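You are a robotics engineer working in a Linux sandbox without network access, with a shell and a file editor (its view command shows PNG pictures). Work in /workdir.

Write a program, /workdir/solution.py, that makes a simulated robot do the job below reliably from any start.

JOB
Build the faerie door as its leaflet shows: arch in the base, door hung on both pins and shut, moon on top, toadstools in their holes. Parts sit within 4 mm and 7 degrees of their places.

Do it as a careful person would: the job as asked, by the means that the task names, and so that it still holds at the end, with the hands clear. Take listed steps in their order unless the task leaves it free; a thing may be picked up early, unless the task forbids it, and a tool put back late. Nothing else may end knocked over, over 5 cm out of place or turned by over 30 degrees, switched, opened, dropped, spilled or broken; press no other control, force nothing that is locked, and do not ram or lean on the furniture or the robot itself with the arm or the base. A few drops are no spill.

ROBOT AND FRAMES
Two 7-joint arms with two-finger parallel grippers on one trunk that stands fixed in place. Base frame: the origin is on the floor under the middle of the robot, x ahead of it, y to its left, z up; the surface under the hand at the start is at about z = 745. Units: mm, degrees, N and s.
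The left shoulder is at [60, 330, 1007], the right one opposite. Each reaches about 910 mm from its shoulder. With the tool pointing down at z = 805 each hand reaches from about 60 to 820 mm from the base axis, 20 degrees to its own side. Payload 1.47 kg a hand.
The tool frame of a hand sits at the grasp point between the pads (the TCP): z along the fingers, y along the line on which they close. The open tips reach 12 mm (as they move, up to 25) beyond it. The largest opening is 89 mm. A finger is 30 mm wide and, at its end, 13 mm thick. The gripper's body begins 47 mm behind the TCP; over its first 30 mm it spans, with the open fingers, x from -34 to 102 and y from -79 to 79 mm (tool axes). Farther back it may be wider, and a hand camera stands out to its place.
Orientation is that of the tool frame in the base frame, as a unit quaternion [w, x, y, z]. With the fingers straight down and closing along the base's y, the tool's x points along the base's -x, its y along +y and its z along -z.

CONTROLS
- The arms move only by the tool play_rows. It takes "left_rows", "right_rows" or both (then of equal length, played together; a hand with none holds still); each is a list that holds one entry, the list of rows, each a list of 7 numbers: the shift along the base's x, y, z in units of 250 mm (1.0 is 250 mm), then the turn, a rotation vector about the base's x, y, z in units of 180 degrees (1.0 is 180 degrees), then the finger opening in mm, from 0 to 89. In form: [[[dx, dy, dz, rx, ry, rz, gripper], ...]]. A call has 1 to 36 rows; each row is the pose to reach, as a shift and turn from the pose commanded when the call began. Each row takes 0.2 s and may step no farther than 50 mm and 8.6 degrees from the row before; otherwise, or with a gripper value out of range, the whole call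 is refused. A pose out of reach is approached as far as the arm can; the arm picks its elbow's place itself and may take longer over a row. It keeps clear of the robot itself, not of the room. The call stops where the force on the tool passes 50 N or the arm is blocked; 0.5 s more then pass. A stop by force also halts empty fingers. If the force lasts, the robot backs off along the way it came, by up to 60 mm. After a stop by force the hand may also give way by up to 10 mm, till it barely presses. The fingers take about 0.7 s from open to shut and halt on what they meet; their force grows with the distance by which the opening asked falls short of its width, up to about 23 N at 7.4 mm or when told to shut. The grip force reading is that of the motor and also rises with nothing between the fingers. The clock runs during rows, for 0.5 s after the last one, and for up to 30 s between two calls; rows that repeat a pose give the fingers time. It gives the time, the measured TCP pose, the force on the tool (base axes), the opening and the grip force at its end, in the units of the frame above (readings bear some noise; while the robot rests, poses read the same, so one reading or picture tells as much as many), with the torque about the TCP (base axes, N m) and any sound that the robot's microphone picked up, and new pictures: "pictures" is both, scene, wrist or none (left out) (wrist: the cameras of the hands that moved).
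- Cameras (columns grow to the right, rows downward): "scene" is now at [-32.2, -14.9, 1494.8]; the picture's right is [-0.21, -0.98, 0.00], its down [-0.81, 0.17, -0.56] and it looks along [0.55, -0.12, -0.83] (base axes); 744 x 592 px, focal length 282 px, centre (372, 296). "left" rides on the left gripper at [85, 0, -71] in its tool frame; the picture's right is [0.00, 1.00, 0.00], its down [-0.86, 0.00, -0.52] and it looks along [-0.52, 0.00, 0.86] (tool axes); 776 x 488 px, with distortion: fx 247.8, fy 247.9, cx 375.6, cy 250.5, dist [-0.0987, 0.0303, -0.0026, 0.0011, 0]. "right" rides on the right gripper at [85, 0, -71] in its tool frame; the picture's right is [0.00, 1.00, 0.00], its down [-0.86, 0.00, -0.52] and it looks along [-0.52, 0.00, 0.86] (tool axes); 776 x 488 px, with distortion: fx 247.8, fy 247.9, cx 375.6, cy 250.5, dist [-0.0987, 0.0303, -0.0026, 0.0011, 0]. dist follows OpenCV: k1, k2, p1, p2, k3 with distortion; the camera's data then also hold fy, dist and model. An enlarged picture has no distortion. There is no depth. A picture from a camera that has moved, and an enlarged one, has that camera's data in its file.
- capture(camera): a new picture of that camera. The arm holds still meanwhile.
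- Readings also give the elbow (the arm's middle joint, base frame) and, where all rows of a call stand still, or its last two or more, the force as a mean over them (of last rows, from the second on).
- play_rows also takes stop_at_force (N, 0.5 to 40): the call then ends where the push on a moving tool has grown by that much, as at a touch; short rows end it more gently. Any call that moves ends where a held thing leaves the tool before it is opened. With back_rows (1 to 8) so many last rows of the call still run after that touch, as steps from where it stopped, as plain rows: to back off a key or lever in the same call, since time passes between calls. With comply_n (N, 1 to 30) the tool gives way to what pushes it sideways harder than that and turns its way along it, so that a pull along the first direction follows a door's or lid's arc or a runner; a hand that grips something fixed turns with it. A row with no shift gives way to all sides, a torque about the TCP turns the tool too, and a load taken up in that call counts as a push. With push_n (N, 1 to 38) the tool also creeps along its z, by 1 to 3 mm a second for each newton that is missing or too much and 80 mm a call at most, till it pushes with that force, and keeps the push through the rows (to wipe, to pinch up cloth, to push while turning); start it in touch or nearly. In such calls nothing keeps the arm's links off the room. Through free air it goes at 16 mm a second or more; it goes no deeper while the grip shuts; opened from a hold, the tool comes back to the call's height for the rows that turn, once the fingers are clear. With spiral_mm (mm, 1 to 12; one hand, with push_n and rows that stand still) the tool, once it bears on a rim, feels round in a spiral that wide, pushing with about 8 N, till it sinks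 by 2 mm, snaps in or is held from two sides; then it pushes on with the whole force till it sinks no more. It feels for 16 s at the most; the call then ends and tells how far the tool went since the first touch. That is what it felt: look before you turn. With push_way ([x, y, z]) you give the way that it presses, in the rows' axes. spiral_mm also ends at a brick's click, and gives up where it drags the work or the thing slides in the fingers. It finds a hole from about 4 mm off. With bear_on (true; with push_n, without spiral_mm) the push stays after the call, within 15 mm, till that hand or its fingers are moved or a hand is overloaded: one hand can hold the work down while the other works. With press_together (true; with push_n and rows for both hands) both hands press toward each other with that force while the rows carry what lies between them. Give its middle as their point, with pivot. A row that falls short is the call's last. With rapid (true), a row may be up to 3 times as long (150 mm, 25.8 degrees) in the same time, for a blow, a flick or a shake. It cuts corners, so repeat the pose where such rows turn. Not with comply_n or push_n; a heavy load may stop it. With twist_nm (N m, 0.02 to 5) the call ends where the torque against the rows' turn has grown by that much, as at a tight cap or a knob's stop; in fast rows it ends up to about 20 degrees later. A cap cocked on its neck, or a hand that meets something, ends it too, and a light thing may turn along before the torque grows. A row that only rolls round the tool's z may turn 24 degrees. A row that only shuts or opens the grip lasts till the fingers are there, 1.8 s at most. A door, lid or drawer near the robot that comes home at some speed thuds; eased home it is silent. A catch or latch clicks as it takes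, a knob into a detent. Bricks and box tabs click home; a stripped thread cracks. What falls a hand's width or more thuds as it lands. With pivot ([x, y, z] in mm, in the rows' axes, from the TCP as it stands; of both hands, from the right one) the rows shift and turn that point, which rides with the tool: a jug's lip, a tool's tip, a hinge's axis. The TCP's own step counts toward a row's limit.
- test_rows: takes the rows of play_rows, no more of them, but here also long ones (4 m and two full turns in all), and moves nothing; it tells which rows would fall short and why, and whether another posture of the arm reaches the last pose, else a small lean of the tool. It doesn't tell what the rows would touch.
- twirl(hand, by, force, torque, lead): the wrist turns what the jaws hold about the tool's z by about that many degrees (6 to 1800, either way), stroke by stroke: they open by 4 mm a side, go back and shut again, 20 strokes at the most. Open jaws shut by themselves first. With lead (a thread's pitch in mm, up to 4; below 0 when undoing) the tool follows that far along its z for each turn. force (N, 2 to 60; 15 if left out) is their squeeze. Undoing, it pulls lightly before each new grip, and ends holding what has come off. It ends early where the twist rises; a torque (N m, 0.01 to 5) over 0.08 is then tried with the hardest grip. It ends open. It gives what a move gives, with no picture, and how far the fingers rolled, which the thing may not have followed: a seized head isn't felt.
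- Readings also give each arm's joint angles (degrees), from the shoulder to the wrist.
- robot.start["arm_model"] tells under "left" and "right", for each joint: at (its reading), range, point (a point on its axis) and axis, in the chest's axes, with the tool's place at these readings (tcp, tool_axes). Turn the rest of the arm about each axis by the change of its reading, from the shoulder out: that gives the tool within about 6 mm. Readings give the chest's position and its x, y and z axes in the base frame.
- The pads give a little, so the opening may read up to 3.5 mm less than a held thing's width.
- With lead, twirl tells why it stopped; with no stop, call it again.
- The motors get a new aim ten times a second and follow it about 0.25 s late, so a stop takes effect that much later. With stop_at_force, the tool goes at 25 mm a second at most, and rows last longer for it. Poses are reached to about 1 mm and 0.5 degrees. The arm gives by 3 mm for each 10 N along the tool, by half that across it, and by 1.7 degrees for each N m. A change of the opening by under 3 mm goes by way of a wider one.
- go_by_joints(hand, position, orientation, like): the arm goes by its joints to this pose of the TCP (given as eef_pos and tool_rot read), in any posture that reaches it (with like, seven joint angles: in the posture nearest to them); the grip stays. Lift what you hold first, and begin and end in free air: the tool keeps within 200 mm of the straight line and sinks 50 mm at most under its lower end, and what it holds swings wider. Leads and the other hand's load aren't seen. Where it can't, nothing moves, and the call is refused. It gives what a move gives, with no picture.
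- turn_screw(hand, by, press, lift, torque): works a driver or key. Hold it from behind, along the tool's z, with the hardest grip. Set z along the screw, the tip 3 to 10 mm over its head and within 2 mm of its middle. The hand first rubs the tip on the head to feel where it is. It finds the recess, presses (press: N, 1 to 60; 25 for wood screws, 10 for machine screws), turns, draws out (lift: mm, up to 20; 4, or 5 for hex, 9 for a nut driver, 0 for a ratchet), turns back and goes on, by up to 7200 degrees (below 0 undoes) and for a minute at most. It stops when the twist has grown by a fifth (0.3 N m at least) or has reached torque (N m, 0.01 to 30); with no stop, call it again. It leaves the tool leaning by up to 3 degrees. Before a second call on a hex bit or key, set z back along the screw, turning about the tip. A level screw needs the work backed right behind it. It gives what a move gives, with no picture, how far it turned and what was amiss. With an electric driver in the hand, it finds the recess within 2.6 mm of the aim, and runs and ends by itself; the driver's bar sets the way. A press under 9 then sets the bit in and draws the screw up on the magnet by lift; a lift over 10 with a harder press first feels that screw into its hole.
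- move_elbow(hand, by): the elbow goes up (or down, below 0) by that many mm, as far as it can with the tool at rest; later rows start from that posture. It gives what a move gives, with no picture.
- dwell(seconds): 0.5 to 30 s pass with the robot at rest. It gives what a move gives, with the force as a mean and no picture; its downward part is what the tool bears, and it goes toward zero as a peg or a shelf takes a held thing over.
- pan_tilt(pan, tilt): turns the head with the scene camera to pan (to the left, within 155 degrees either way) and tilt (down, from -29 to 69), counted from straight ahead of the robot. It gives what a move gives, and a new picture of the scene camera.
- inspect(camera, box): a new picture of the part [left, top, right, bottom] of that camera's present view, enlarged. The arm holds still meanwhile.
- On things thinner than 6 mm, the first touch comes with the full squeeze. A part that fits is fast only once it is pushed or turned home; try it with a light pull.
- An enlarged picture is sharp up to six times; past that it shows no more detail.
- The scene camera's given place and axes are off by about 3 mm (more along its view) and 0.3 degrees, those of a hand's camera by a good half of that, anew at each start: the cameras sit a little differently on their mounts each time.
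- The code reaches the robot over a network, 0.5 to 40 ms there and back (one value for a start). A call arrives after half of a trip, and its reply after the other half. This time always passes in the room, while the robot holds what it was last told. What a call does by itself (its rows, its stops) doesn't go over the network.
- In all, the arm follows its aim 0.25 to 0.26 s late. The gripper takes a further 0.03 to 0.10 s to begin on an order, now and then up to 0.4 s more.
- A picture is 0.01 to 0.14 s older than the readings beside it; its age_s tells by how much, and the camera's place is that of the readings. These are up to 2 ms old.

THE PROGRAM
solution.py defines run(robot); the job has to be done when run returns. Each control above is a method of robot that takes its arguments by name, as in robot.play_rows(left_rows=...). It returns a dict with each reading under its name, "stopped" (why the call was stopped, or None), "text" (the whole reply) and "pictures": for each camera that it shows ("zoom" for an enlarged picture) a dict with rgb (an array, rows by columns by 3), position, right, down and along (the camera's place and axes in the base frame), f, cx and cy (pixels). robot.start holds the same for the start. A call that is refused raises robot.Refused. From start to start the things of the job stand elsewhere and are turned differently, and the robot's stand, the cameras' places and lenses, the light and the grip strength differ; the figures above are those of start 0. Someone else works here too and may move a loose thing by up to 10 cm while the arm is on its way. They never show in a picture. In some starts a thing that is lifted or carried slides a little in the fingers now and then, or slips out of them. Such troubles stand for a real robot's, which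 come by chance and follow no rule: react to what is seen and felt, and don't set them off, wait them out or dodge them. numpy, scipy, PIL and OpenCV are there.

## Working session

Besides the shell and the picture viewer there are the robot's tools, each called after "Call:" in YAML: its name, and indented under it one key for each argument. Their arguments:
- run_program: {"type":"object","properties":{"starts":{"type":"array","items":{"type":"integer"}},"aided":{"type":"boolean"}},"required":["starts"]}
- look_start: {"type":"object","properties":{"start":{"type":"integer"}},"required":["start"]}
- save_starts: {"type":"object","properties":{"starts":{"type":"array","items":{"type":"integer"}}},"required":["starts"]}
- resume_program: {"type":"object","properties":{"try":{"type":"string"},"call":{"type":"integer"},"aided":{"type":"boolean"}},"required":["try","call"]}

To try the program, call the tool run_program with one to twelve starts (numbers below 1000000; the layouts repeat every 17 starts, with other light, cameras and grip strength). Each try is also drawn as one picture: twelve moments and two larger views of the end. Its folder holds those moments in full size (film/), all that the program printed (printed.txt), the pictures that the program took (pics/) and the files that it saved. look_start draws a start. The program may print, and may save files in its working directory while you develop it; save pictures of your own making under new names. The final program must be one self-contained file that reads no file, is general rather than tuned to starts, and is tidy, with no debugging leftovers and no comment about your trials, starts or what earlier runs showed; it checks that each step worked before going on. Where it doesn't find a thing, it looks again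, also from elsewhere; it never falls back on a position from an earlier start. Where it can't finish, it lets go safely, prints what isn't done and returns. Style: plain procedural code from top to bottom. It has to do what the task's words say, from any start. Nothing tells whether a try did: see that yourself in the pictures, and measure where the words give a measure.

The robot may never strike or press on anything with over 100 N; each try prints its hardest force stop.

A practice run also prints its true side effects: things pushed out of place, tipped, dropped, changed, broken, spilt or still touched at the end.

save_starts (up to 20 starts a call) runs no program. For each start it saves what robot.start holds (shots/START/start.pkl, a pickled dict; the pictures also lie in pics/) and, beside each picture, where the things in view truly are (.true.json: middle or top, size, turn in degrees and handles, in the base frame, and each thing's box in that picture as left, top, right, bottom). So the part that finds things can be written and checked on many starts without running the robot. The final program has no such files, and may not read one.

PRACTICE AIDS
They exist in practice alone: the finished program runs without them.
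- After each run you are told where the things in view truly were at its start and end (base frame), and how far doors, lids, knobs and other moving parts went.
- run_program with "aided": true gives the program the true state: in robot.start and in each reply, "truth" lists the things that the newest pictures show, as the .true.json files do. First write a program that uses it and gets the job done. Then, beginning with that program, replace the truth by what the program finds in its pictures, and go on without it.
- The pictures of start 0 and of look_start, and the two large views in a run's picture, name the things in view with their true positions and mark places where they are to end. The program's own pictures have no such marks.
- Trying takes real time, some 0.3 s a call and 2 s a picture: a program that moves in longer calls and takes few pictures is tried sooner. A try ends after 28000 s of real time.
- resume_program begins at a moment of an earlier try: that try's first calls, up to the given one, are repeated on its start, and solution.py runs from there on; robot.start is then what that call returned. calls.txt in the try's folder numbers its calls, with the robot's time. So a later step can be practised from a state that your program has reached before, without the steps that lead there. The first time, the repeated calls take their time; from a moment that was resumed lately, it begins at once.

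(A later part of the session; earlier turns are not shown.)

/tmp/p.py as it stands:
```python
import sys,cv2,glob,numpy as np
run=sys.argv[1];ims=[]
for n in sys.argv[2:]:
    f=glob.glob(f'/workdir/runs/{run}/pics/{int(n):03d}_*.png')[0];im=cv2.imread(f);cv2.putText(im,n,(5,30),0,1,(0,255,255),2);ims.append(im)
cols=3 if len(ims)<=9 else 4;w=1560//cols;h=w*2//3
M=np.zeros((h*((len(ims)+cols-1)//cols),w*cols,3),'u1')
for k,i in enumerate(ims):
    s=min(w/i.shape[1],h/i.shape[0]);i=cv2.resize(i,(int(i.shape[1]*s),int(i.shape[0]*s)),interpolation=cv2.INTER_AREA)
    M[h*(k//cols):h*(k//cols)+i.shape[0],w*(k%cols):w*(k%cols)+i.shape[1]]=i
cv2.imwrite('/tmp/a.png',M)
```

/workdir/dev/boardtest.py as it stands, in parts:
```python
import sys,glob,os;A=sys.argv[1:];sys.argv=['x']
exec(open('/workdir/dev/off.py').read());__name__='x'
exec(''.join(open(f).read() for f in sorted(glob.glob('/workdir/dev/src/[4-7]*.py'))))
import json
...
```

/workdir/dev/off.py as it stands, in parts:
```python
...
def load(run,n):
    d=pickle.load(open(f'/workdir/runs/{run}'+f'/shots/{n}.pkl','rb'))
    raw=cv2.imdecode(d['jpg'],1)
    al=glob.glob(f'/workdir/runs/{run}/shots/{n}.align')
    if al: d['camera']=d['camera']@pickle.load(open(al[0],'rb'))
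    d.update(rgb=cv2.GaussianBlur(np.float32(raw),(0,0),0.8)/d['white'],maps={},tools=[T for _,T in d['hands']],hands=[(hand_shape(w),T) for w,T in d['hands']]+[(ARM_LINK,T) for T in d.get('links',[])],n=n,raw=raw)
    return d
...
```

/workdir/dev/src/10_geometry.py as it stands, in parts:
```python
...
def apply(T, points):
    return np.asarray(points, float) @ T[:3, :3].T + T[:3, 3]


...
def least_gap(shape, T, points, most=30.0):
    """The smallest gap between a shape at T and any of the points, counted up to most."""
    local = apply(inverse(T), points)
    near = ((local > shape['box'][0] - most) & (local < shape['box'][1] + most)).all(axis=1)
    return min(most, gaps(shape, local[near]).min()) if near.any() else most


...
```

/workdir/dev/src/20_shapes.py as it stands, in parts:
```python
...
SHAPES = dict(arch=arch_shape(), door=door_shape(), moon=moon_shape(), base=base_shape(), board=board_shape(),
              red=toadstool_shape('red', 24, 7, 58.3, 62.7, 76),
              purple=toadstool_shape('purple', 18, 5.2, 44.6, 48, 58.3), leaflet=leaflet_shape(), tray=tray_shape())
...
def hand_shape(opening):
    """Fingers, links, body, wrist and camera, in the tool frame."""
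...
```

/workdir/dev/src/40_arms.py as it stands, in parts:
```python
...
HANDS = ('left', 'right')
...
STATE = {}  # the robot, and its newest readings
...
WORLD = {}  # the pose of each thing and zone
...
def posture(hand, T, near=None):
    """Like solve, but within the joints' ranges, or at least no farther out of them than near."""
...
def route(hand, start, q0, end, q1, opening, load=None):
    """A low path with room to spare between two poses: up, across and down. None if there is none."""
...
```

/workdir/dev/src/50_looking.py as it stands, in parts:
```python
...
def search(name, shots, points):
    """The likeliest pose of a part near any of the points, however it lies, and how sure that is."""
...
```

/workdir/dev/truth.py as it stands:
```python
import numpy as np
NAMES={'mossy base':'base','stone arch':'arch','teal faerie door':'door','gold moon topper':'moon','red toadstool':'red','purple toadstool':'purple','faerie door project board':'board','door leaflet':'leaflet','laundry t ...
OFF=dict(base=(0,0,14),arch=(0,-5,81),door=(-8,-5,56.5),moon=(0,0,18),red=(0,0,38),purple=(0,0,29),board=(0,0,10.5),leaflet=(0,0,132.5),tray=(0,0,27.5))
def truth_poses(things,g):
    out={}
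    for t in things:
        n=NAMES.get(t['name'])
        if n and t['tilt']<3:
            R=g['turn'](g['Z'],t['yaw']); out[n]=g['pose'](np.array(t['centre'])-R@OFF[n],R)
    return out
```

```bash
cd /workdir && cat /tmp/lay.py | head -40; cat > /tmp/clr.py <<'E'
exec(open('/workdir/dev/off.py').read())
exec(''.join(open(f).read() for f in sorted(glob.glob('/workdir/dev/src/[4-7]*.py'))))
import re
st=pickle.load(open('/workdir/shots/0/start.pkl','rb'));STATE.update(st)
for run in '020_start38 026_start55 027_start72 032_start104 032_start101 031_start87 025_start45 031_start92 031_start85 020_start35'.split():
    L=open(f'/workdir/runs/{run}/log.txt').read().split('\n')
    i=[k for k,l in enumerate(L) if re.search(r'!! take the (red|purple) is not where',l)][0]
    name=re.search(r'take the (\w+)',L[i])[1];n=int(re.search(r'\[#(\d+)\]',L[i-1])[1])
    a,b=load(run,n-1),load(run,n);hand=b['cam'];h=HANDS.index(hand);WORLD.clear();WORLD.update(b['world'])
    A,B=a['tools'][h],b['tools'][h];w=pickle.load(open(f'/workdir/runs/{run}/shots/{n}.pkl','rb'))['hands'][h][0]
    if a['cam']!=hand: print(run,'other hand');continue
    qa,qb=posture(hand,A),posture(hand,B)
    P=route(hand,A,qa,B,qb,w)
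    pts=apply(WORLD[name],SHAPES[name]['points'])
    g=[least_gap(hand_shape(w),T,pts,200) for T in [A]+P]
    print(run,name,len(P),re.search(r'play . (\d+)',L[i-2])[1],'gaps',np.round(g).astype(int))
E
python3 /tmp/clr.py
```

```text
import sys; sys.argv=['x','layouts']
exec(open('/workdir/dev/chain.py').read())
def locate(name): return True
for s in range(17):
    full(s);WORLD['wall']=pose(Y*min(0,WORLD['tray'][1,3]+430));out=[]
    for n in PARTS:
        if n not in WORLD: out.append(n+'?');continue
        ok,o=chain(n);out.append(('' if ok else 'FAIL ')+f'{n}:{len(o)}');seat(n)
    print(s,*out,flush=True)Traceback (most recent call last):
  File "/tmp/clr.py", line 13, in <module>
    P=route(hand,A,qa,B,qb,w)
  File "<string>", line 146, in route
  File "<string>", line 146, in <genexpr>
  File "<string>", line 126, in room
KeyError: 'walls'
```

```bash
cd /workdir && sed -i "s/WORLD.update(b\['world'\])/WORLD.update({k:v for k,v in b['world'].items() if k in SHAPES})/" /tmp/clr.py && python3 /tmp/clr.py
```

```text
020_start38 red 32 35 gaps [181 177 172 167 162 157 153 148 143 138 133 128 123 118 113 108 103  98  94  89  84  79  74  69  64  59  54  49  44  39  35  30  25]
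026_start55 red 32 35 gaps [178 173 168 164 159 154 150 145 140 136 131 126 121 116 112 107 102  97  92  88  83  78  73  68  63  59  54  49  44  39  35  30  26]
027_start72 red 32 35 gaps [183 178 173 168 163 158 154 149 144 139 134 129 124 119 114 109 104  99  94  89  84  79  74  69  64  59  54  49  44  39  34  29  25]
032_start104 purple 30 33 gaps [97 94 92 89 87 84 82 79 77 74 72 69 67 64 62 59 57 54 52 49 47 44 42 39 37 34 32 29 27 24 22]
032_start101 other hand
031_start87 purple 26 29 gaps [98 95 92 89 86 83 80 77 74 71 67 64 61 58 55 52 49 46 43 40 38 35 32 30 27 25 22]
025_start45 other hand
031_start92 red 39 42 gaps [108 106 104 102 100  98  96  93  91  89  87  85  83  81  78  76  74  72  70  68  66  63  61  59  57  55  53  51  48  46  44  42  40  38  36  34  32  30  28  26]
031_start85 purple 26 29 gaps [95 92 89 86 83 81 78 75 72 69 66 64 61 58 55 52 50 47 44 41 39 36 33 31 28 25 23]
020_start35 other hand
```

```bash
cd /workdir && python3 /tmp/p.py 033_start115 264 266 296 329 341 354 356 378 411 442 462 465
```

```text
(no output)
```

View /tmp/a.png

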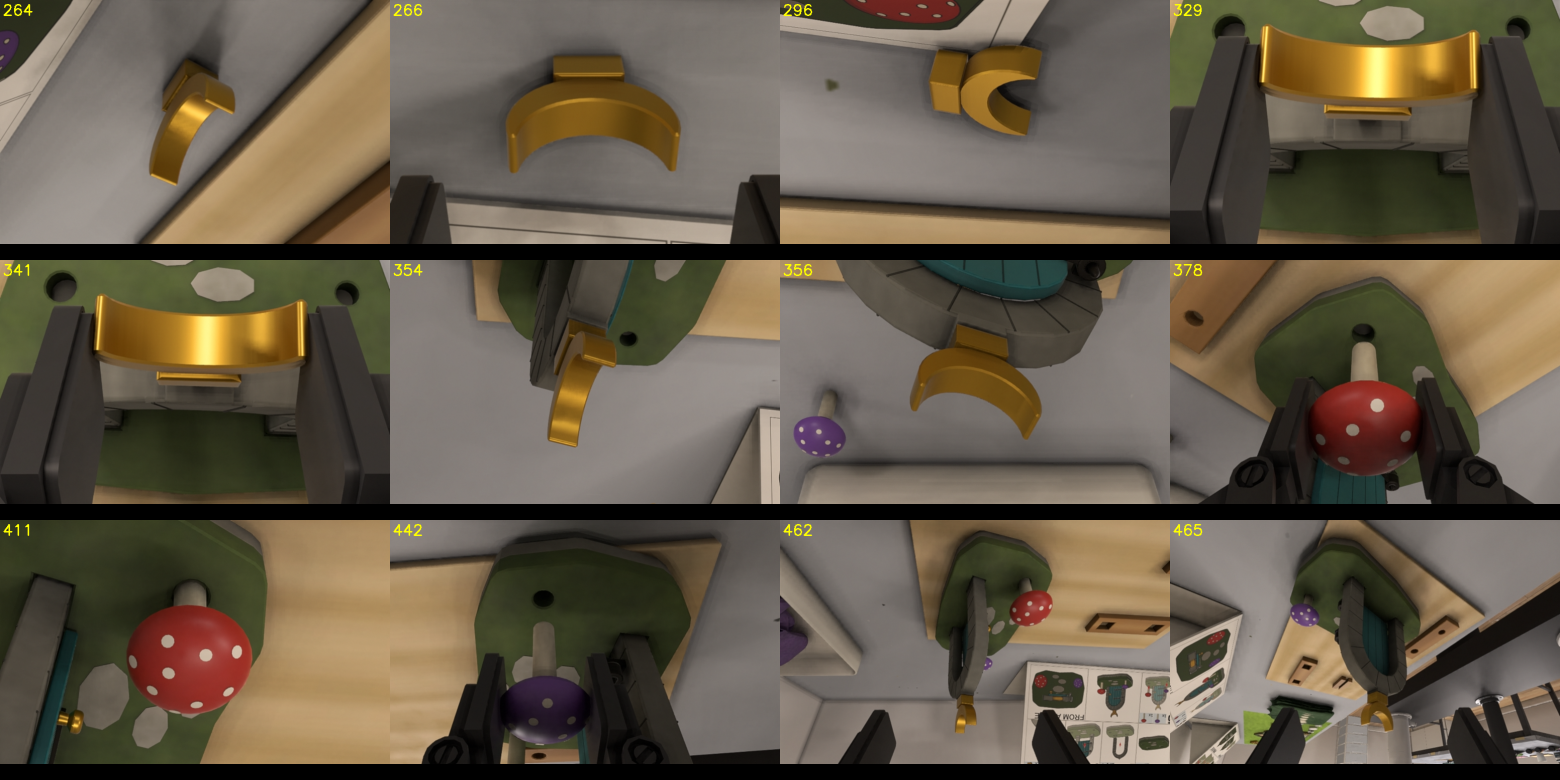

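```bash
cd /workdir && python3 /tmp/p.py 033_start115 456 458 462 465 467 414; python3 - <<'E'
import json
for n in (456,458,462,465,467):
    d=json.load(open(f'/workdir/runs/033_start115/pics/{n}_zoom.json'));print(n,d['position'],d['along'],d['f'])
E
cp /tmp/a.png /tmp/b.png; python3 - <<'E'
import cv2,numpy as np
ims=[cv2.imread(f'/workdir/runs/033_start115/film/{f}') for f in ('10_833s.png','11_961s.png')]
print(ims[0].shape)
cv2.imwrite('/tmp/c.png',np.hstack([cv2.resize(i[220:380,370:530],None,fx=4,fy=4,interpolation=cv2.INTER_CUBIC) for i in ims]))
E
```

```text
456 [622.2, -259.4, 983.3] [-0.3605, 0.6232, -0.6941] 1244.2
458 [666.2, -91.8, 985.4] [-0.6266, -0.356, -0.6933] 1257.7
462 [277.5, -186.9, 1003.8] [0.8755, -0.0052, -0.4832] 373.0
465 [572.7, -355.3, 1004.5] [-0.4416, 0.7551, -0.4844] 388.9
467 [375.0, -357.5, 1006.3] [0.435, 0.7613, -0.481] 431.4
(400, 640, 3)
```

View /tmp/b.png

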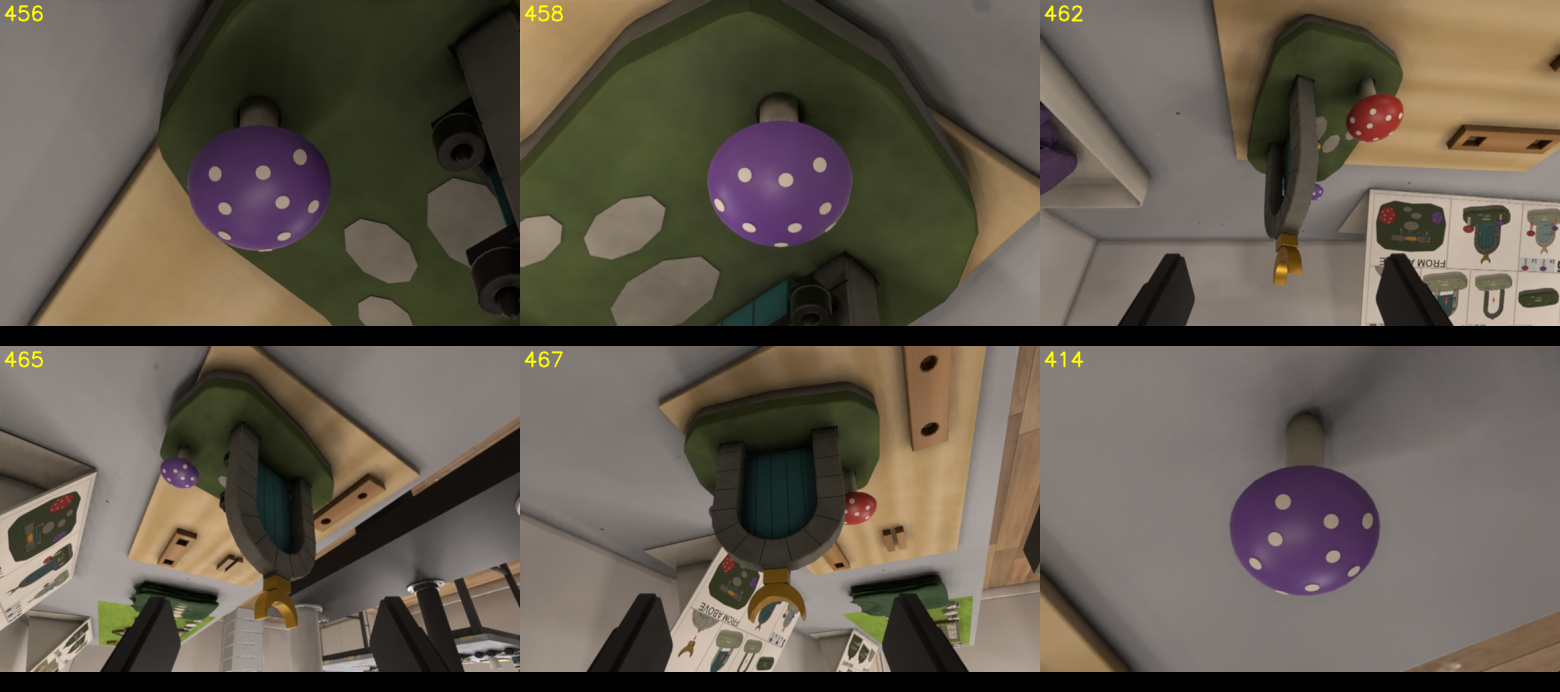

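View /tmp/c.png

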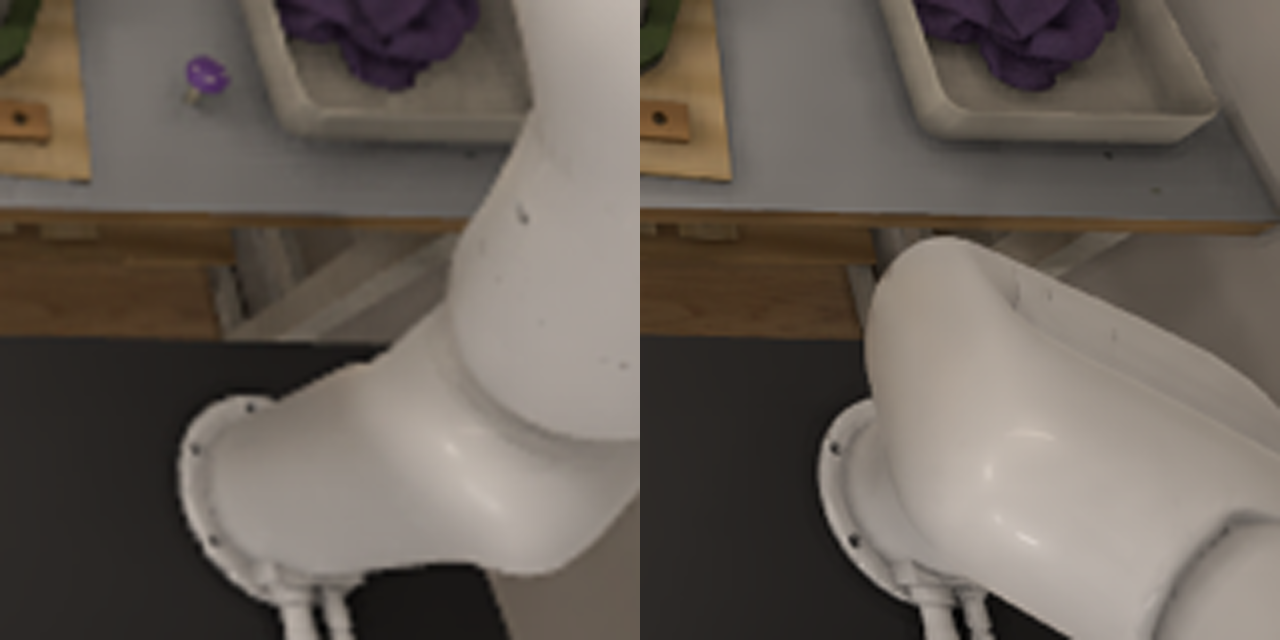

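```bash
cd /workdir; ls; ls runs | tail -20; wc -l dev/src/*; cat dev/src/70_job.py
```

```text
__pycache__
dev
pics
runs
shots
solution.py
start0
032_start105
032_start106
032_start94
032_start95
032_start96
032_start97
032_start98
032_start99
033_start107
033_start108
033_start109
033_start110
033_start111
033_start112
033_start113
033_start114
033_start115
033_start116
033_start117
033_start118
   166 dev/src/10_geometry.py
   122 dev/src/20_shapes.py
   262 dev/src/30_vision.py
   314 dev/src/40_arms.py
   392 dev/src/50_looking.py
   343 dev/src/60_planning.py
   361 dev/src/70_job.py
   105 dev/src/90_dev.py
  2065 total


# ---------------------------------------------------------------- handling parts

# The arch would rock along with a spiral, so its pins are felt for by taps at these offsets.
PROBES = [1.8 * turn(Z, bearing) @ X for bearing in (0, 180, 60, 240, 120, 300)]


def set_grip(hand, opening):
    play(hand, [tool(hand)] * 6, opening)


def take(hand, name, grasp):
    """Checks from just over the part that it is still there, then grips and lifts it."""
    clear = clear_of(name, grasp['T'])
    if not travel(hand, WORLD[name] @ clear, opened(grasp['width'])):
        raise Setback(f'there is no clear path to the {name}')
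    T, sure = measure(name, WORLD[name], [photograph(hand, corners(name))], (4, 2, 1), (2, 2, 0.1, 0.1, 0.1, 1))
    if sure < 0.25 or np.linalg.norm(corners(name, T) - corners(name), axis=1).max() > 4:
        raise Setback(f'the {name} is not where it was')
    WORLD[name] = T
    settle(hand, T @ clear @ pose((0, 0, 10)))
    if feel(hand, T @ grasp['T'], 4, 4):
        play(hand, [tool(hand) @ pose((0, 0, -1))])
    elif apart(tool(hand), T @ grasp['T'])[0] > 0.8:
        settle(hand, T @ grasp['T'], stop_at_force=4)
    if apart(tool(hand), T @ grasp['T'])[0] < 4:
        set_grip(hand, 0)
    if abs(STATE[hand + '_grip_width'] - grasp['width'] + 1) > 4:
        set_grip(hand, opened(grasp['width']))
        follow(hand, line(tool(hand), T @ clear, 8))
        raise Setback(f'the fingers did not close on the {name}')
    offset = (inverse(tool(hand)) @ WORLD.pop(name) @ grasp['T'])[:3, 3]
    HELD[hand] = name, shifted(inverse(grasp['T']), offset * (1, 0, 1))
    up = shifted(tool(hand), 25 * Z)
    follow(hand, line(tool(hand), up, 4) + line(up, shifted(tool(hand), (freed(name, T) - T)[:3, 3]), 6))


def side_views(hand, host, points):
    """Pictures from the head and the idle hand, each set right by the host in it."""
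    around = np.vstack([points, corners(host).clip(points.min(axis=0) - 110, points.max(axis=0) + 110)])
    shots = [photograph(camera, around, 10) for camera in ('scene', other_hand(hand))]
    return [shot for shot in shots if align(shot, host, (5, 2.5, 1.5), 0.5)[1] > 0.25]


def measure_hold(hand, host):
    """Sees how the part sits in the fingers now; it may have slid or turned between the pads. Gives by how much."""
    name, hold = HELD[hand]
    frame, shape, before = tool(hand), SHAPES[name], tool(hand) @ hold
    shots = [photograph(hand, corners(name, before), 15)] + side_views(hand, host, corners(name, before))
    doubt = (6, 0.7, 6, 3 if 'round' in shape else 0.7, 5, 0.7)
    Rs = np.array([turn(frame[:3, 1], spin) for spin in RANDOM.normal(0, 12, 200)])
    ps = frame[:3, 3] + Rs @ (before - frame)[:3, 3] + RANDOM.normal(0, 7, (200, 2)) @ frame[:3, [0, 2]].T
    guesses = climb(shape, Rs @ before[:3, :3], ps, shots, in_the_way(name), frame[:3, [0, 2]].T, frame[:3, [1]].T)
    found = [measure(name, guess, shots, (5, 2.5, 1.2, 1), doubt, frame[:3, :3])
             for guess in [before] + [T for T, _ in guesses]]
    T, sure = max(found, key=lambda candidate: candidate[1] - 0.004 * min(sum(apart(candidate[0], before)), 15))
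    if sure < 0.3:  # it may have flipped over
        T, sure = best_of((T, sure), search(name, shots, apply(frame, list(product(range(-40, 41, 5), repeat=3)))))
    if sure < 0.2:
        raise Setback(f'the {name} is not to be seen in the fingers')
    HELD[hand] = name, inverse(frame) @ T
    return np.linalg.norm(corners(name, frame @ HELD[hand][1]) - corners(name, before), axis=1).max()


def host_in_place(hand, host):
    """A look from the carrying hand at what its part goes into. Gives whether that is still there."""
    if host != 'board':
        return measure_host(host, [photograph(hand, corners(host), 8)])
    around = apply(tool(hand) @ HELD[hand][1], list(product((-130, 130), (-130, 130), (0,))))
    measure_host(host, [photograph(hand, around, 8)])
    return True


def carrying(hand, T):
    """The tool's pose that puts the held part at T."""
    return T @ inverse(HELD[hand][1])


def grasp_now(hand):
    return dict(T=inverse(HELD[hand][1]), width=STATE[hand + '_grip_width'])


def check_hold(hand, goal, host):
    """Like measure_hold, but gives up where the part has slid so far that the hand could not bring it to its goal."""
    name, slid, felt = HELD[hand][0], measure_hold(hand, host), ('arch',) * (goal['host'] == 'arch')
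    if slid > 8 and not can_put(hand, name, grasp_now(hand), goal, ignore=('clutter', *felt), extra=-2):
        raise Setback(f'the {name} has slid too far in the fingers')
    return slid


def bring(hand, goal):
    """Carries the held part to over its goal, with a look at it before setting off and after each touch on the way."""
    for _ in range(5):
        if apart(tool(hand), carrying(hand, raised(goal, 22, 1)))[0] < 15:
            return
        check_hold(hand, goal, 'board')
        if not travel(hand, carrying(hand, raised(goal, 22, 1))):
            break
    raise Setback(f'there is no clear path for the {HELD[hand][0]}')


def line_up(hand, goal):
    """Brings the part just over its seat, looking again after each large correction."""
    for _ in range(3):
        if check_hold(hand, goal, goal['host']) < 3:
            break
        settle(hand, carrying(hand, raised(goal, 14, 1)), stop_at_force=5)
    if goal['aside'].any():
        feel(hand, carrying(hand, raised(goal, 11, 1)), 4, 5)
        feel(hand, carrying(hand, raised(goal, 11)), 4, 5)
        measure_hold(hand, goal['host'])
    settle(hand, carrying(hand, raised(goal, 4)), stop_at_force=5)


def lower(hand, goal, grope):
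    """Lowers the part by touch; with grope, it feels round for the seat from the rim. Gives whether it went in."""
    name, host, depth = HELD[hand][0], goal['host'], goal['depth']
    seat = carrying(hand, raised(goal, -depth))
    below = shifted(seat, -2.5 * Z)

    def height():
        return tool(hand)[2, 3] - seat[2, 3]

    feel(hand, below, 1.5, 3)
    if not depth:
        return True
    rough, grope = height() > 1.5, grope and abs(height() - depth) < 3
    if grope and host != 'arch':
        play(hand, [tool(hand)] * 2, push_n=5, spiral_mm=3, push_way=[0, 0, -1])
    for aside in PROBES if grope and host == 'arch' else ():
        if height() > depth - 3:
            up, over = shifted(tool(hand), 4 * Z), shifted(seat, aside + (height() + 4) * Z)
            play(hand, [up, up, over, over] + line(over, shifted(below, aside), 1.5), stop_at_force=3)
    if 1.5 < height() <= depth - 3:
        feel(hand, shifted(tool(hand), -(height() + 2.5) * Z), 1, 8)
    if rough:
        host_in_place(hand, host)
    measure_hold(hand, host)
    T = tool(hand) @ HELD[hand][1]
    return on_pins(T) if goal['aside'].any() else sits(name, T, goal)


def lift_out(hand, goal):
    up = shifted(tool(hand), Z * max(carrying(hand, raised(goal, 10))[2, 3] - tool(hand)[2, 3], 3))
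    follow(hand, line(tool(hand), up, 3) + line(up, carrying(hand, raised(goal, 14, 1)), 4, 2))


def let_go(hand):
    name, hold = HELD.pop(hand)
    WORLD[name] = tool(hand) @ hold
    set_grip(hand, opened(STATE[hand + '_grip_width']))
    follow(hand, line(tool(hand), WORLD[name] @ clear_of(name, inverse(hold)), 8))


def put(hand, goal):
    """Carries the held part to a goal and seats it there."""
    name, host = HELD[hand][0], goal['host']
    for attempt in range(5):
        bring(hand, goal)
        if not host_in_place(hand, host):
            if not locate(host) or (host in PARTS and not at_home(host)):
                raise Setback(f'the {host} is not in its place')
            continue
        line_up(hand, goal)
        if lower(hand, goal, attempt > 0):
            return let_go(hand)
        lift_out(hand, goal)
    raise Setback(f'the {name} does not go in')


def put_down(hand):
    """Frees the hand safely: the part goes back to a stand or onto the board, or else straight down."""
    (name, hold), grasp = HELD[hand], grasp_now(hand)
    goals = sum(beds(name, tool(hand) @ hold), stands(name))
    goals.sort(key=lambda goal: lean_cost(raised(goal, 0) @ grasp['T']) + goal['cost'])
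    goal = next((goal for goal in goals if can_put(hand, name, grasp, goal)), None)
    try:
        if goal:
            put(hand, goal)
    finally:
        if hand in HELD:
            height = corners(name, tool(hand) @ HELD[hand][1])[:, 2].min() - WORLD['table'][2, 3]
            feel(hand, shifted(tool(hand), -height * Z), 3, 4)
            let_go(hand)


def shove(name):
    """Slides a part that cannot be gripped where it lies to a more open place."""
    for hand, behind, shift in () if standing(name) else shoves(name):
        if travel(hand, behind @ pose((0, 0, -60)), 0):
            settle(hand, behind @ pose((0, 0, -50)))
            if not feel(hand, behind, 4, 4):
                feel(hand, shifted(behind, shift + 5 * unit(shift)), 4, 5)
                WORLD[name] = shifted(WORLD[name], (tool(hand) - behind)[:3, 3] - 5 * unit(shift))
            off = shifted(tool(hand), -3 * unit(shift))
            return follow(hand, [off] + line(off, off @ pose((0, 0, -60)), 10))
    raise Setback(f'there is no way to move the {name}')


def door_pushes():
    """Ways to push the door with the closed fingers, all the way or else half of it.

    Gives the hand, the door's angles on the way, and the tool's pose on the door.
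    """
    start, fingers = max(door_angle(), 0), hand_shape(0)['corners']
    whole = np.r_[np.arange(start + 12, 12, -4), np.arange(12, -3.1, -1.5)]
    hands = sorted(HANDS, key=lambda hand: hand != nearest_hand(WORLD['door'][:3, 3]))
    for angles, spins in product((whole, whole[whole > start / 2]), ((90, -90), (0, 180))):
        for away, along, spin in product((10, 25, 0, 40), (0, 20, -20, 35, -35), spins):
            R = turn(X, away) @ turn(Y, along) @ turn(Z, spin) @ DOWN
            tips = fingers[fingers[:, 2] > 10] @ R.T
            contact = pose((5 - tips[:, 0].mean(), -2.9 - tips[:, 1].max(), 88 - tips[:, 2].min()), R)
            path = [WORLD['arch'] @ hung(a) @ contact for a in angles]
            coming, going = ([shifted(T, height * Z) for height in (45, 22, 0)] for T in (path[0], path[-1]))
            for hand in hands:
                if can_pass(hand, coming, 0) and can_pass(hand, path[::2] + going[::-1], 0, ignore=('door',)):
                    yield hand, angles, contact


def shut_door():
    """Eases the door shut, which also sets a forward leaning arch upright."""
    for hand, angles, contact in door_pushes():
        arches = [WORLD['arch'] if a > 12 else upright(WORLD['arch']) for a in angles]
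        sweep = [arch @ hung(a) @ contact for arch, a in zip(arches, angles)]
        if travel(hand, shifted(sweep[0], 45 * Z), 0):
            if not feel(hand, sweep[0], 5, 5):
                play(hand, sweep, stop_at_force=4)
                note('arch', arches[-1])
                WORLD['door'] = arches[-1] @ hung(max(angles[-1], 0))
            off = shifted(tool(hand), -10 * (tool(hand) @ inverse(contact))[:3, 1])
            return follow(hand, line(tool(hand), off, 4) + line(off, shifted(off, 45 * Z), 10))
    raise Setback('no hand can reach the front of the door')


# ---------------------------------------------------------------- the job

def done(name, ajar=2.5):
    """Whether a part is in its place, with the arch upright and the door open by less than ajar."""
    if not at_home(name):
        return False
    straight = name not in ('arch', 'door') or angle(WORLD['arch'][:3, 2], Z) < 1.5
    return straight and (name != 'door' or -4 < door_angle() < ajar)


def next_move(name, tried):
    """Home if that can be done; else to where the part is easier to take, or a neighbour out of its way.

    Gives the part to move, and the hand, grasp and goal for it; or None.
    """
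    both_ends = np.vstack([corners(name), corners(name, raised(homes(name)[0], 0))])
    if least_gap(SHAPES['tray'], WORLD['tray'], both_ends, 100) < 70:
        find_tray()
    plan = first_plan(name, ways_home(name) + ways_to_stand(name), tried)
    if plan:
        return name, *plan
    moved = [mover for mover, _, _ in tried]
    for mover in sorted([name] * (not standing(name)) + neighbours(name), key=moved.count):
        if mover != name and not locate(mover):
            continue
        plan = first_plan(mover, ways_to_stand(mover) * (mover != name) + ways_to_lie(mover), tried)
        if plan:
            return mover, *plan
    plan = plan_move(name, homes(name), tried, ignore=('clutter',))
    return plan and (name, *plan)


def recover():
    for hand in HANDS:
        try:
            if hand in HELD:
                put_down(hand)
            go_up(hand)
            if tool(hand)[2, 3] < WORLD['table'][2, 3] + 200:
                park(hand)
        except Setback as setback:
            print(setback)


def fit_part(name):
    """Does one step of the leaflet, and looks at the result. Gives whether it is done."""
    host, tried, pushes = homes(name)[0]['host'], [], 0
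    for _ in range(14):
        try:
            if (host in PARTS and not at_home(host) and not fit_part(host)) or not locate(name):
                break
            if done(name, 1.3 if pushes < 2 else 2.5):
                return True
            if name in ('arch', 'door') and at_home('door'):
                pushes += 1
                shut_door()
                continue
            move = next_move(name, tried)
            if move is None:
                shove(name)
                continue
            mover, hand, grasp, goal = move
            tried.append((mover, hand, grasp['kind']))
            take(hand, mover, grasp)
            put(hand, goal)
        except Setback as setback:
            print(f'{name}: {setback}')
            recover()
    return False


def prepare():
    """Parks the arms, finds everything and calibrates the cameras."""
    WORLD.update(table=pose((480, -40, 745)), wall=pose(), bounds=pose())
    for hand in sorted(HANDS, key=lambda hand: apart(tool(hand), PARKED[hand])[0]):
        park(hand)
    find_furniture()
    WORLD['unknown'] = WORLD['table']
    calibrate()
    WORLD.update({name: raised(stands(name)[0], -12) for name in ('arch', 'door')})
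    WORLD['tray'] = pose(WORLD['board'][:3, 3] - 450 * Y, turn(Z, -90))  # as near as it can stand, till it is measured
    survey()


def unfinished():
    """A last look at the whole; gives the parts that are not as the leaflet shows."""
    shots = close_views('arch', (25, 25, 25), 60)
    check_host('arch', shots)
    doubtful = []
    for name in PARTS:
        T, sure = measure(name, WORLD[name], shots, (4, 2, 1.5), (3,) * 6)
        if sure > 0.3:
            note(name, T)
        if sure <= 0.3 or not done(name):
            doubtful.append(name)
    return doubtful


def touch_up():
    """Sets right what has shifted meanwhile, till a look at the whole shows nothing amiss. Gives what is not done."""
    for _ in range(3):
        doubtful = unfinished()
        left = [name for name in doubtful if not fit_part(name)]
        if left or not doubtful:
            break
    return left


def run(robot):
    STATE.update(robot.start, robot=robot)
    GRIP.update(left=89.0, right=89.0)
    MOUNT.update({hand: inverse(tool(hand)) @ camera_pose(robot.start['pictures'][hand]) for hand in HANDS})
    MOUNT['scene'] = pose()
    left = list(PARTS)
    try:
        prepare()
        while left and fit_part(left[0]):
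            left.pop(0)
        if not left:
            left = touch_up()
        for hand in HANDS:
            park(hand)
    except Setback as setback:
        print(setback)
        recover()
    print('Not done: ' + ', '.join(left) if left else 'The faerie door is built.')
```

```bash
cd /workdir; cat dev/src/40_arms.py
```

```text
# ---------------------------------------------------------------- arms

HANDS = ('left', 'right')
DOWN = np.diag([-1.0, 1, -1])
# An idle hand waits here, out of the way and with its camera on the work.
PARKED = dict(left=pose((390, 400, 1170), turn(Z, -75) @ DOWN @ turn(Y, -38)),
              right=pose((370, -330, 1170), turn(Z, 55) @ DOWN @ turn(Y, -36)))
LOWEST_JOINTS = np.array([-170, -110, -1, 21, -165, 14, -167])
HIGHEST_JOINTS = np.array([170, 110, 1, 163, 165, 160, 167])
# How near a hand may come to each thing.
MARGINS = dict(table=0.7, board=0.7, base=1, arch=1, door=2, moon=3, red=3, purple=3, leaflet=6, tray=7,
               clutter=0, wall=0, bounds=0, unknown=0)

STATE = {}  # the robot, and its newest readings
GRIP = {}   # the opening last asked of each hand
HELD = {}   # for a hand that holds a part: its name, and its pose in the tool frame
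WORLD = {}  # the pose of each thing and zone


class Setback(Exception):
    """A step did not go as planned."""


def command(control, **arguments):
    try:
        reply = getattr(STATE['robot'], control)(**arguments)
    except STATE['robot'].Refused as refusal:
        raise Setback(f'{control} was refused: {refusal}')
    STATE.update(reply)
    return reply


def tool(hand):
    w, x, y, z = STATE[hand + '_tool_rot']
    return pose(STATE[hand + '_eef_pos'], Rotation.from_quat([x, y, z, w]).as_matrix())


def joints(hand):
    return np.array(STATE[hand + '_joint angles'], float)


def other_hand(hand):
    return HANDS[hand == 'left']


def forward(hand, q):
    """The tool's pose, and a point on and the direction of each joint's axis."""
    model = STATE['arm_model'][hand]
    R, p = np.array(STATE['chest axes'], float).T, np.array(STATE['chest position'], float)
    points, axes = [], []
    for point, axis, change in zip(np.array(model['point']), np.array(model['axis']), q - model['at']):
        points.append(R @ point + p)
        axes.append(R @ axis)
        R = R @ turn(axis, change)
        p = points[-1] - R @ point
    return pose(R @ model['tcp'] + p, R @ np.array(model['tool_axes']).T), np.array(points), np.array(axes)


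def shoulder(hand):
    return STATE['chest position'] + np.array(STATE['arm_model'][hand]['point'][0]) @ STATE['chest axes']


def solve(hand, T, q):
    """Joint angles near q that bring the tool to T with the elbow upright, or None."""
    free = np.array([1, 1, 0, 1, 1, 1, 1])
    q = q * free + (q[2], 0, 0, 0, 0, 0, 0)
    for _ in range(20):
        now, points, axes = forward(hand, q)
        error = np.r_[(T[:3, 3] - now[:3, 3]) / 300, cv2.Rodrigues(T[:3, :3] @ now[:3, :3].T)[0].ravel()]
        if np.linalg.norm(error) < 0.003:
            return q
        J = np.r_[np.cross(axes, now[:3, 3] - points).T / 300, axes.T] * free
        step = J.T @ np.linalg.solve(J @ J.T + 0.002 * np.eye(6), error)
        q = q + np.degrees(step) * min(1, 0.5 / abs(step).max())
    return None


def posture(hand, T, near=None):
    """Like solve, but within the joints' ranges, or at least no farther out of them than near."""
    if near is None:
        _, points, axes = forward(hand, np.zeros(7))
        x, y, _ = apply(T, (0, 0, -250)) - points[0]
        near = np.array([np.degrees(np.arctan2(y, x)) * axes[0, 2], 0, 0, 105, 0, 75, 0])
        now, _, axes = forward(hand, near)
        twist = now[:3, :3].T @ T[:3, :3]
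        spin = np.degrees(np.arctan2(twist[1, 0] - twist[0, 1], twist[0, 0] + twist[1, 1])) * (axes[6] @ now[:3, 2])
        q = solve(hand, T, near + (0, 0, 0, 0, 0, 0, spin))
        q = q if q is None else (q + 180) % 360 - 180
    else:
        q = solve(hand, T, near)
    lowest, highest = np.minimum(LOWEST_JOINTS, near - 1), np.maximum(HIGHEST_JOINTS, near + 1)
    return q if q is not None and (q > lowest).all() and (q < highest).all() else None


def arm_balls(hand, q):
    """Centres and radii of balls that cover the forearm and wrist (eight), the foot and upper arm (three), the hand."""
    T, points, _ = forward(hand, q)
    forearm = [points[3] + share * (points[5] - points[3]) for share in np.linspace(0, 1, 6)]
    upper = [points[1] - 130 * Z, points[1], (points[1] + points[3]) / 2]
    wrist, gripper = apply(T, [(0, 0, -265), (0, 0, -200)]), apply(T, [(0, 0, -90), (75, 0, -90), (0, 0, -10)])
    radii = np.array([80, 75, 70, 65, 65, 65, 60, 55, 65, 80, 75, 95, 45, 65])
    return np.array([*forearm, *wrist, *upper, *gripper]), radii


@lru_cache(maxsize=None)
def parked_balls(hand):
    return arm_balls(hand, posture(hand, PARKED[hand]))


def arms_gap(balls, radii, theirs, their_radii):
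    """The room between two arms. The robot lets no wrist come close to the other shoulder."""
    gap = np.linalg.norm(balls[:, None] - theirs, axis=2) - radii[:, None] - their_radii
    gap[4:8, 8:11] -= 40
    return gap.min()


def room(hand, T, q, opening, load=None, ignore=(), extra=0):
    """How many mm the arm, the hand and its load have to spare, up to 25. Loose parts get an extra margin."""
    fingers, (balls, radii) = hand_shape(round(opening)), arm_balls(hand, q)
    spare = arms_gap(balls, radii, *parked_balls(other_hand(hand)))
    own = apply(T, fingers['points'])
    carried = apply(T @ load[1], SHAPES[load[0]]['points']) if load else np.zeros((0, 3))
    for name, place in WORLD.items():
        shape = SHAPES[name]
        if name in ignore or spare < 0:
            continue
        gap = min(least_gap(shape, place, carried), (gaps(shape, apply(inverse(place), balls[:8])) - radii[:8]).min())
        if shape['radius'] < 100:
            gap = min(gap, least_gap(fingers, T, apply(place, shape['points'])))
        else:
            gap = min(gap, least_gap(shape, place, own))
        spare = min(spare, gap - MARGINS[name] - extra * (name in ('moon', 'red', 'purple')))
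    return min(spare, 25.0)


def line(A, B, step=25.0, degrees=7.0):
    distance, turned = apart(A, B)
    count = int(max(distance / step, turned / degrees)) + 1
    return [between(A, B, (i + 1) / count) for i in range(count)]


def route(hand, start, q0, end, q1, opening, load=None):
    """A low path with room to spare between two poses: up, across and down. None if there is none."""
    first, last = (dict(T=T, q=q, spare=room(hand, T, q, opening, load), cost=0) for T, q in ((start, q0), (end, q1)))

    def walk(poses, q, wanted):
        for T in poses:
            before, q = q, posture(hand, T, q)
            if q is None or abs(q - before).max() > 30:
                return None
            spare = room(hand, T, q, opening, load)
            if spare < wanted(T):
                return None
        return dict(T=T, q=q, spare=spare)

    def tops(foot):
        found = [foot]
        for inward in (0, 0.5):
            way, top = Z + inward * unit((shoulder(hand) - foot['T'][:3, 3]) * (1, 1, 0)), foot
            for rise in (30, 65, 110, 160, 220, 290):
                poses = line(top['T'], shifted(foot['T'], rise * way))
                top = walk(poses, top['q'], lambda T: min(foot['spare'] - 1.5, 6))
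                if top is None or top['T'][2, 3] > 1200:
                    break
                found.append(dict(top, cost=rise * (1 + inward)))
        return found

    def across(a, b):
        def wanted(T):
            return min([16] + [top['spare'] - 1.5 + 0.15 * np.linalg.norm((T - top['T'])[:3, 3]) for top in (a, b)])
        count = int(max(apart(a['T'], b['T'])[0] / 25, abs(b['q'] - a['q']).sum() / 7)) + 1
        qs = np.linspace(a['q'], b['q'], count + 1)[1:]
        points = np.linspace(a['T'][:3, 3], b['T'][:3, 3], count + 1)[1:]
        poses = [pose(p, forward(hand, q)[0][:3, :3]) for p, q in zip(points[:-1], qs)] + [b['T']]
        likely = all(walk([poses[i]], qs[i], wanted) for i in {count // 2, count // 4, 3 * count // 4})
        return poses if likely and walk(poses, a['q'], wanted) else None

    direct = min(first['spare'], last['spare']) > 6 and across(first, last)
    if direct:
        return direct
    pairs = product(tops(first), tops(last))
    for a, b in sorted(pairs, key=lambda pair: sum(top['cost'] - 12 * min(top['spare'], 16) for top in pair)):
        poses = across(a, b)
        if poses:
            return line(start, a['T'], 18) + [a['T']] + poses + [b['T']] + line(b['T'], end, 14)
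    return None


def play(hand, poses, opening=None, **options):
    """Moves through the poses. Gives why it stopped early, or None."""
    GRIP[hand] = GRIP[hand] if opening is None else float(opening)
    for first in range(0, len(poses), 36):
        start = tool(hand)
        rows, last = [], start
        for T in poses[first:first + 36]:
            last = line(last, T, 48, 8.4)[0]
            rows.append([*((last[:3, 3] - start[:3, 3]) / 250).tolist(),
                         *(turn_vector(last[:3, :3] @ start[:3, :3].T) / 180).tolist(), GRIP[hand]])
        reply = command('play_rows', **{hand + '_rows': [rows]}, **options)
        empty = 'left the tool' in str(reply['stopped']) or reply[hand + '_grip_width'] < 2
        if hand in HELD and GRIP[hand] == 0 and empty:
            raise Setback(f'the {HELD.pop(hand)[0]} left the fingers')
        if reply['stopped']:
            return reply['stopped']
    return None


def follow(hand, poses, opening=None):
    stopped = play(hand, poses + 3 * poses[-1:], opening)
    distance, turned = apart(tool(hand), poses[-1])
    if stopped or distance > 8 or turned > 4:
        raise Setback(f'the {hand} arm did not get there ({stopped})')


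def settle(hand, T, **options):
    """A short straight move, corrected till the tool reads T as nearly as the joints allow."""
    for _ in range(3):
        stopped = play(hand, line(tool(hand), T, 4 if options else 12, 3), **options)
        distance, turned = apart(tool(hand), T)
        if stopped or (distance < 0.8 and turned < 0.5):
            return stopped
    return None


def feel(hand, T, step, force):
    """Goes straight to T in short steps, but no farther than a touch. Gives whether it touched."""
    return bool(play(hand, line(tool(hand), T, step, 2), stop_at_force=force))


def carry(hand, poses):
    """Follows a path by touch, as a load may slide in the fingers and meet something; then it backs off a little."""
    path = [tool(hand)] + poses
    if play(hand, poses, stop_at_force=3):
        passed = path[:max(1, np.argmin([sum(apart(tool(hand), T)) for T in path]))]
        back = next((T for T in passed[::-1] if sum(apart(tool(hand), T)) > 15), path[0])
        follow(hand, line(tool(hand), back, 6, 3))
    else:
        follow(hand, poses[-1:])


def swing(hand, T):
    """Goes to T by the joints, with the elbow upright. For free air only."""
    x, y, z, w = Rotation.from_matrix(T[:3, :3]).as_quat().tolist()
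    like = posture(hand, T)
    command('go_by_joints', hand=hand, position=T[:3, 3].tolist(), orientation=[w, x, y, z],
            like=(joints(hand) if like is None else like).tolist())


def parked(hand):
    return max(apart(tool(hand), PARKED[hand])) < 10


def way_to(hand, T, opening):
    """How the hand and its load get to T: the pose to swing out to if it is parked, and the path on; or None."""
    q1, load, start = posture(hand, T), HELD.get(hand), tool(hand)
    if q1 is None:
        return None
    if parked(hand):
        ready = posture(hand, pose((440, 110 if hand == 'left' else -110, WORLD['table'][2, 3] + 340), DOWN))
        q0 = np.r_[ready[:6], q1[6]]
        start = forward(hand, q0)[0]
    else:
        q0 = solve(hand, start, joints(hand))
    width = STATE[hand + '_grip_width'] if load else opening
    poses = route(hand, start, joints(hand) if q0 is None else q0, T, q1, width, load)
    return poses and (start, poses)


def travel(hand, T, opening=89):
    """Takes the hand and its load to T, with the other arm out of the way. Gives whether there was a clear path."""
    way = way_to(hand, T, opening)
    if way:
        park(other_hand(hand))
        if parked(hand):
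            swing(hand, way[0])
        if hand in HELD:
            carry(hand, way[1])
        else:
            follow(hand, way[1], opening)
        sag = forward(hand, posture(hand, T))[1][3, 2] - forward(hand, joints(hand))[1][3, 2]
        if sag > 35 and apart(tool(hand), T)[0] < 10:
            command('move_elbow', hand=hand, by=float(sag))
    return bool(way)


def go_up(hand):
    """Takes the hand up till it is over everything on the table.

    It goes aside, best towards its shoulder, only where it would not reach or would meet the other arm.
    """
    T, height = tool(hand), WORLD['table'][2, 3] + 270
    theirs = arm_balls(other_hand(hand), joints(other_hand(hand)))
    inward = unit((shoulder(hand) - T[:3, 3]) * (1, 1, 0))
    asides = [0 * X] + [mm * turn(Z, bearing) @ inward for mm in (10, 20, 40) for bearing in (0, 45, -45, 90, -90)]

    def strain(step):
        q = solve(hand, step, joints(hand))
        if q is None:
            return np.linalg.norm(step[:3, 3] - shoulder(hand))
        return max(0, 40 - q[3], -arms_gap(*arm_balls(hand, q), *theirs))

    if T[2, 3] < height - 5:
        path = line(T, shifted(T, -min(height - T[2, 3], 30) * T[:3, 2]), 8)
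        while path[-1][2, 3] < height - 5:
            path.append(min((shifted(path[-1], 20 * Z + aside) for aside in asides), key=strain))
        play(hand, path)


def park(hand):
    if not parked(hand):
        go_up(hand)
        swing(hand, PARKED[hand])
```

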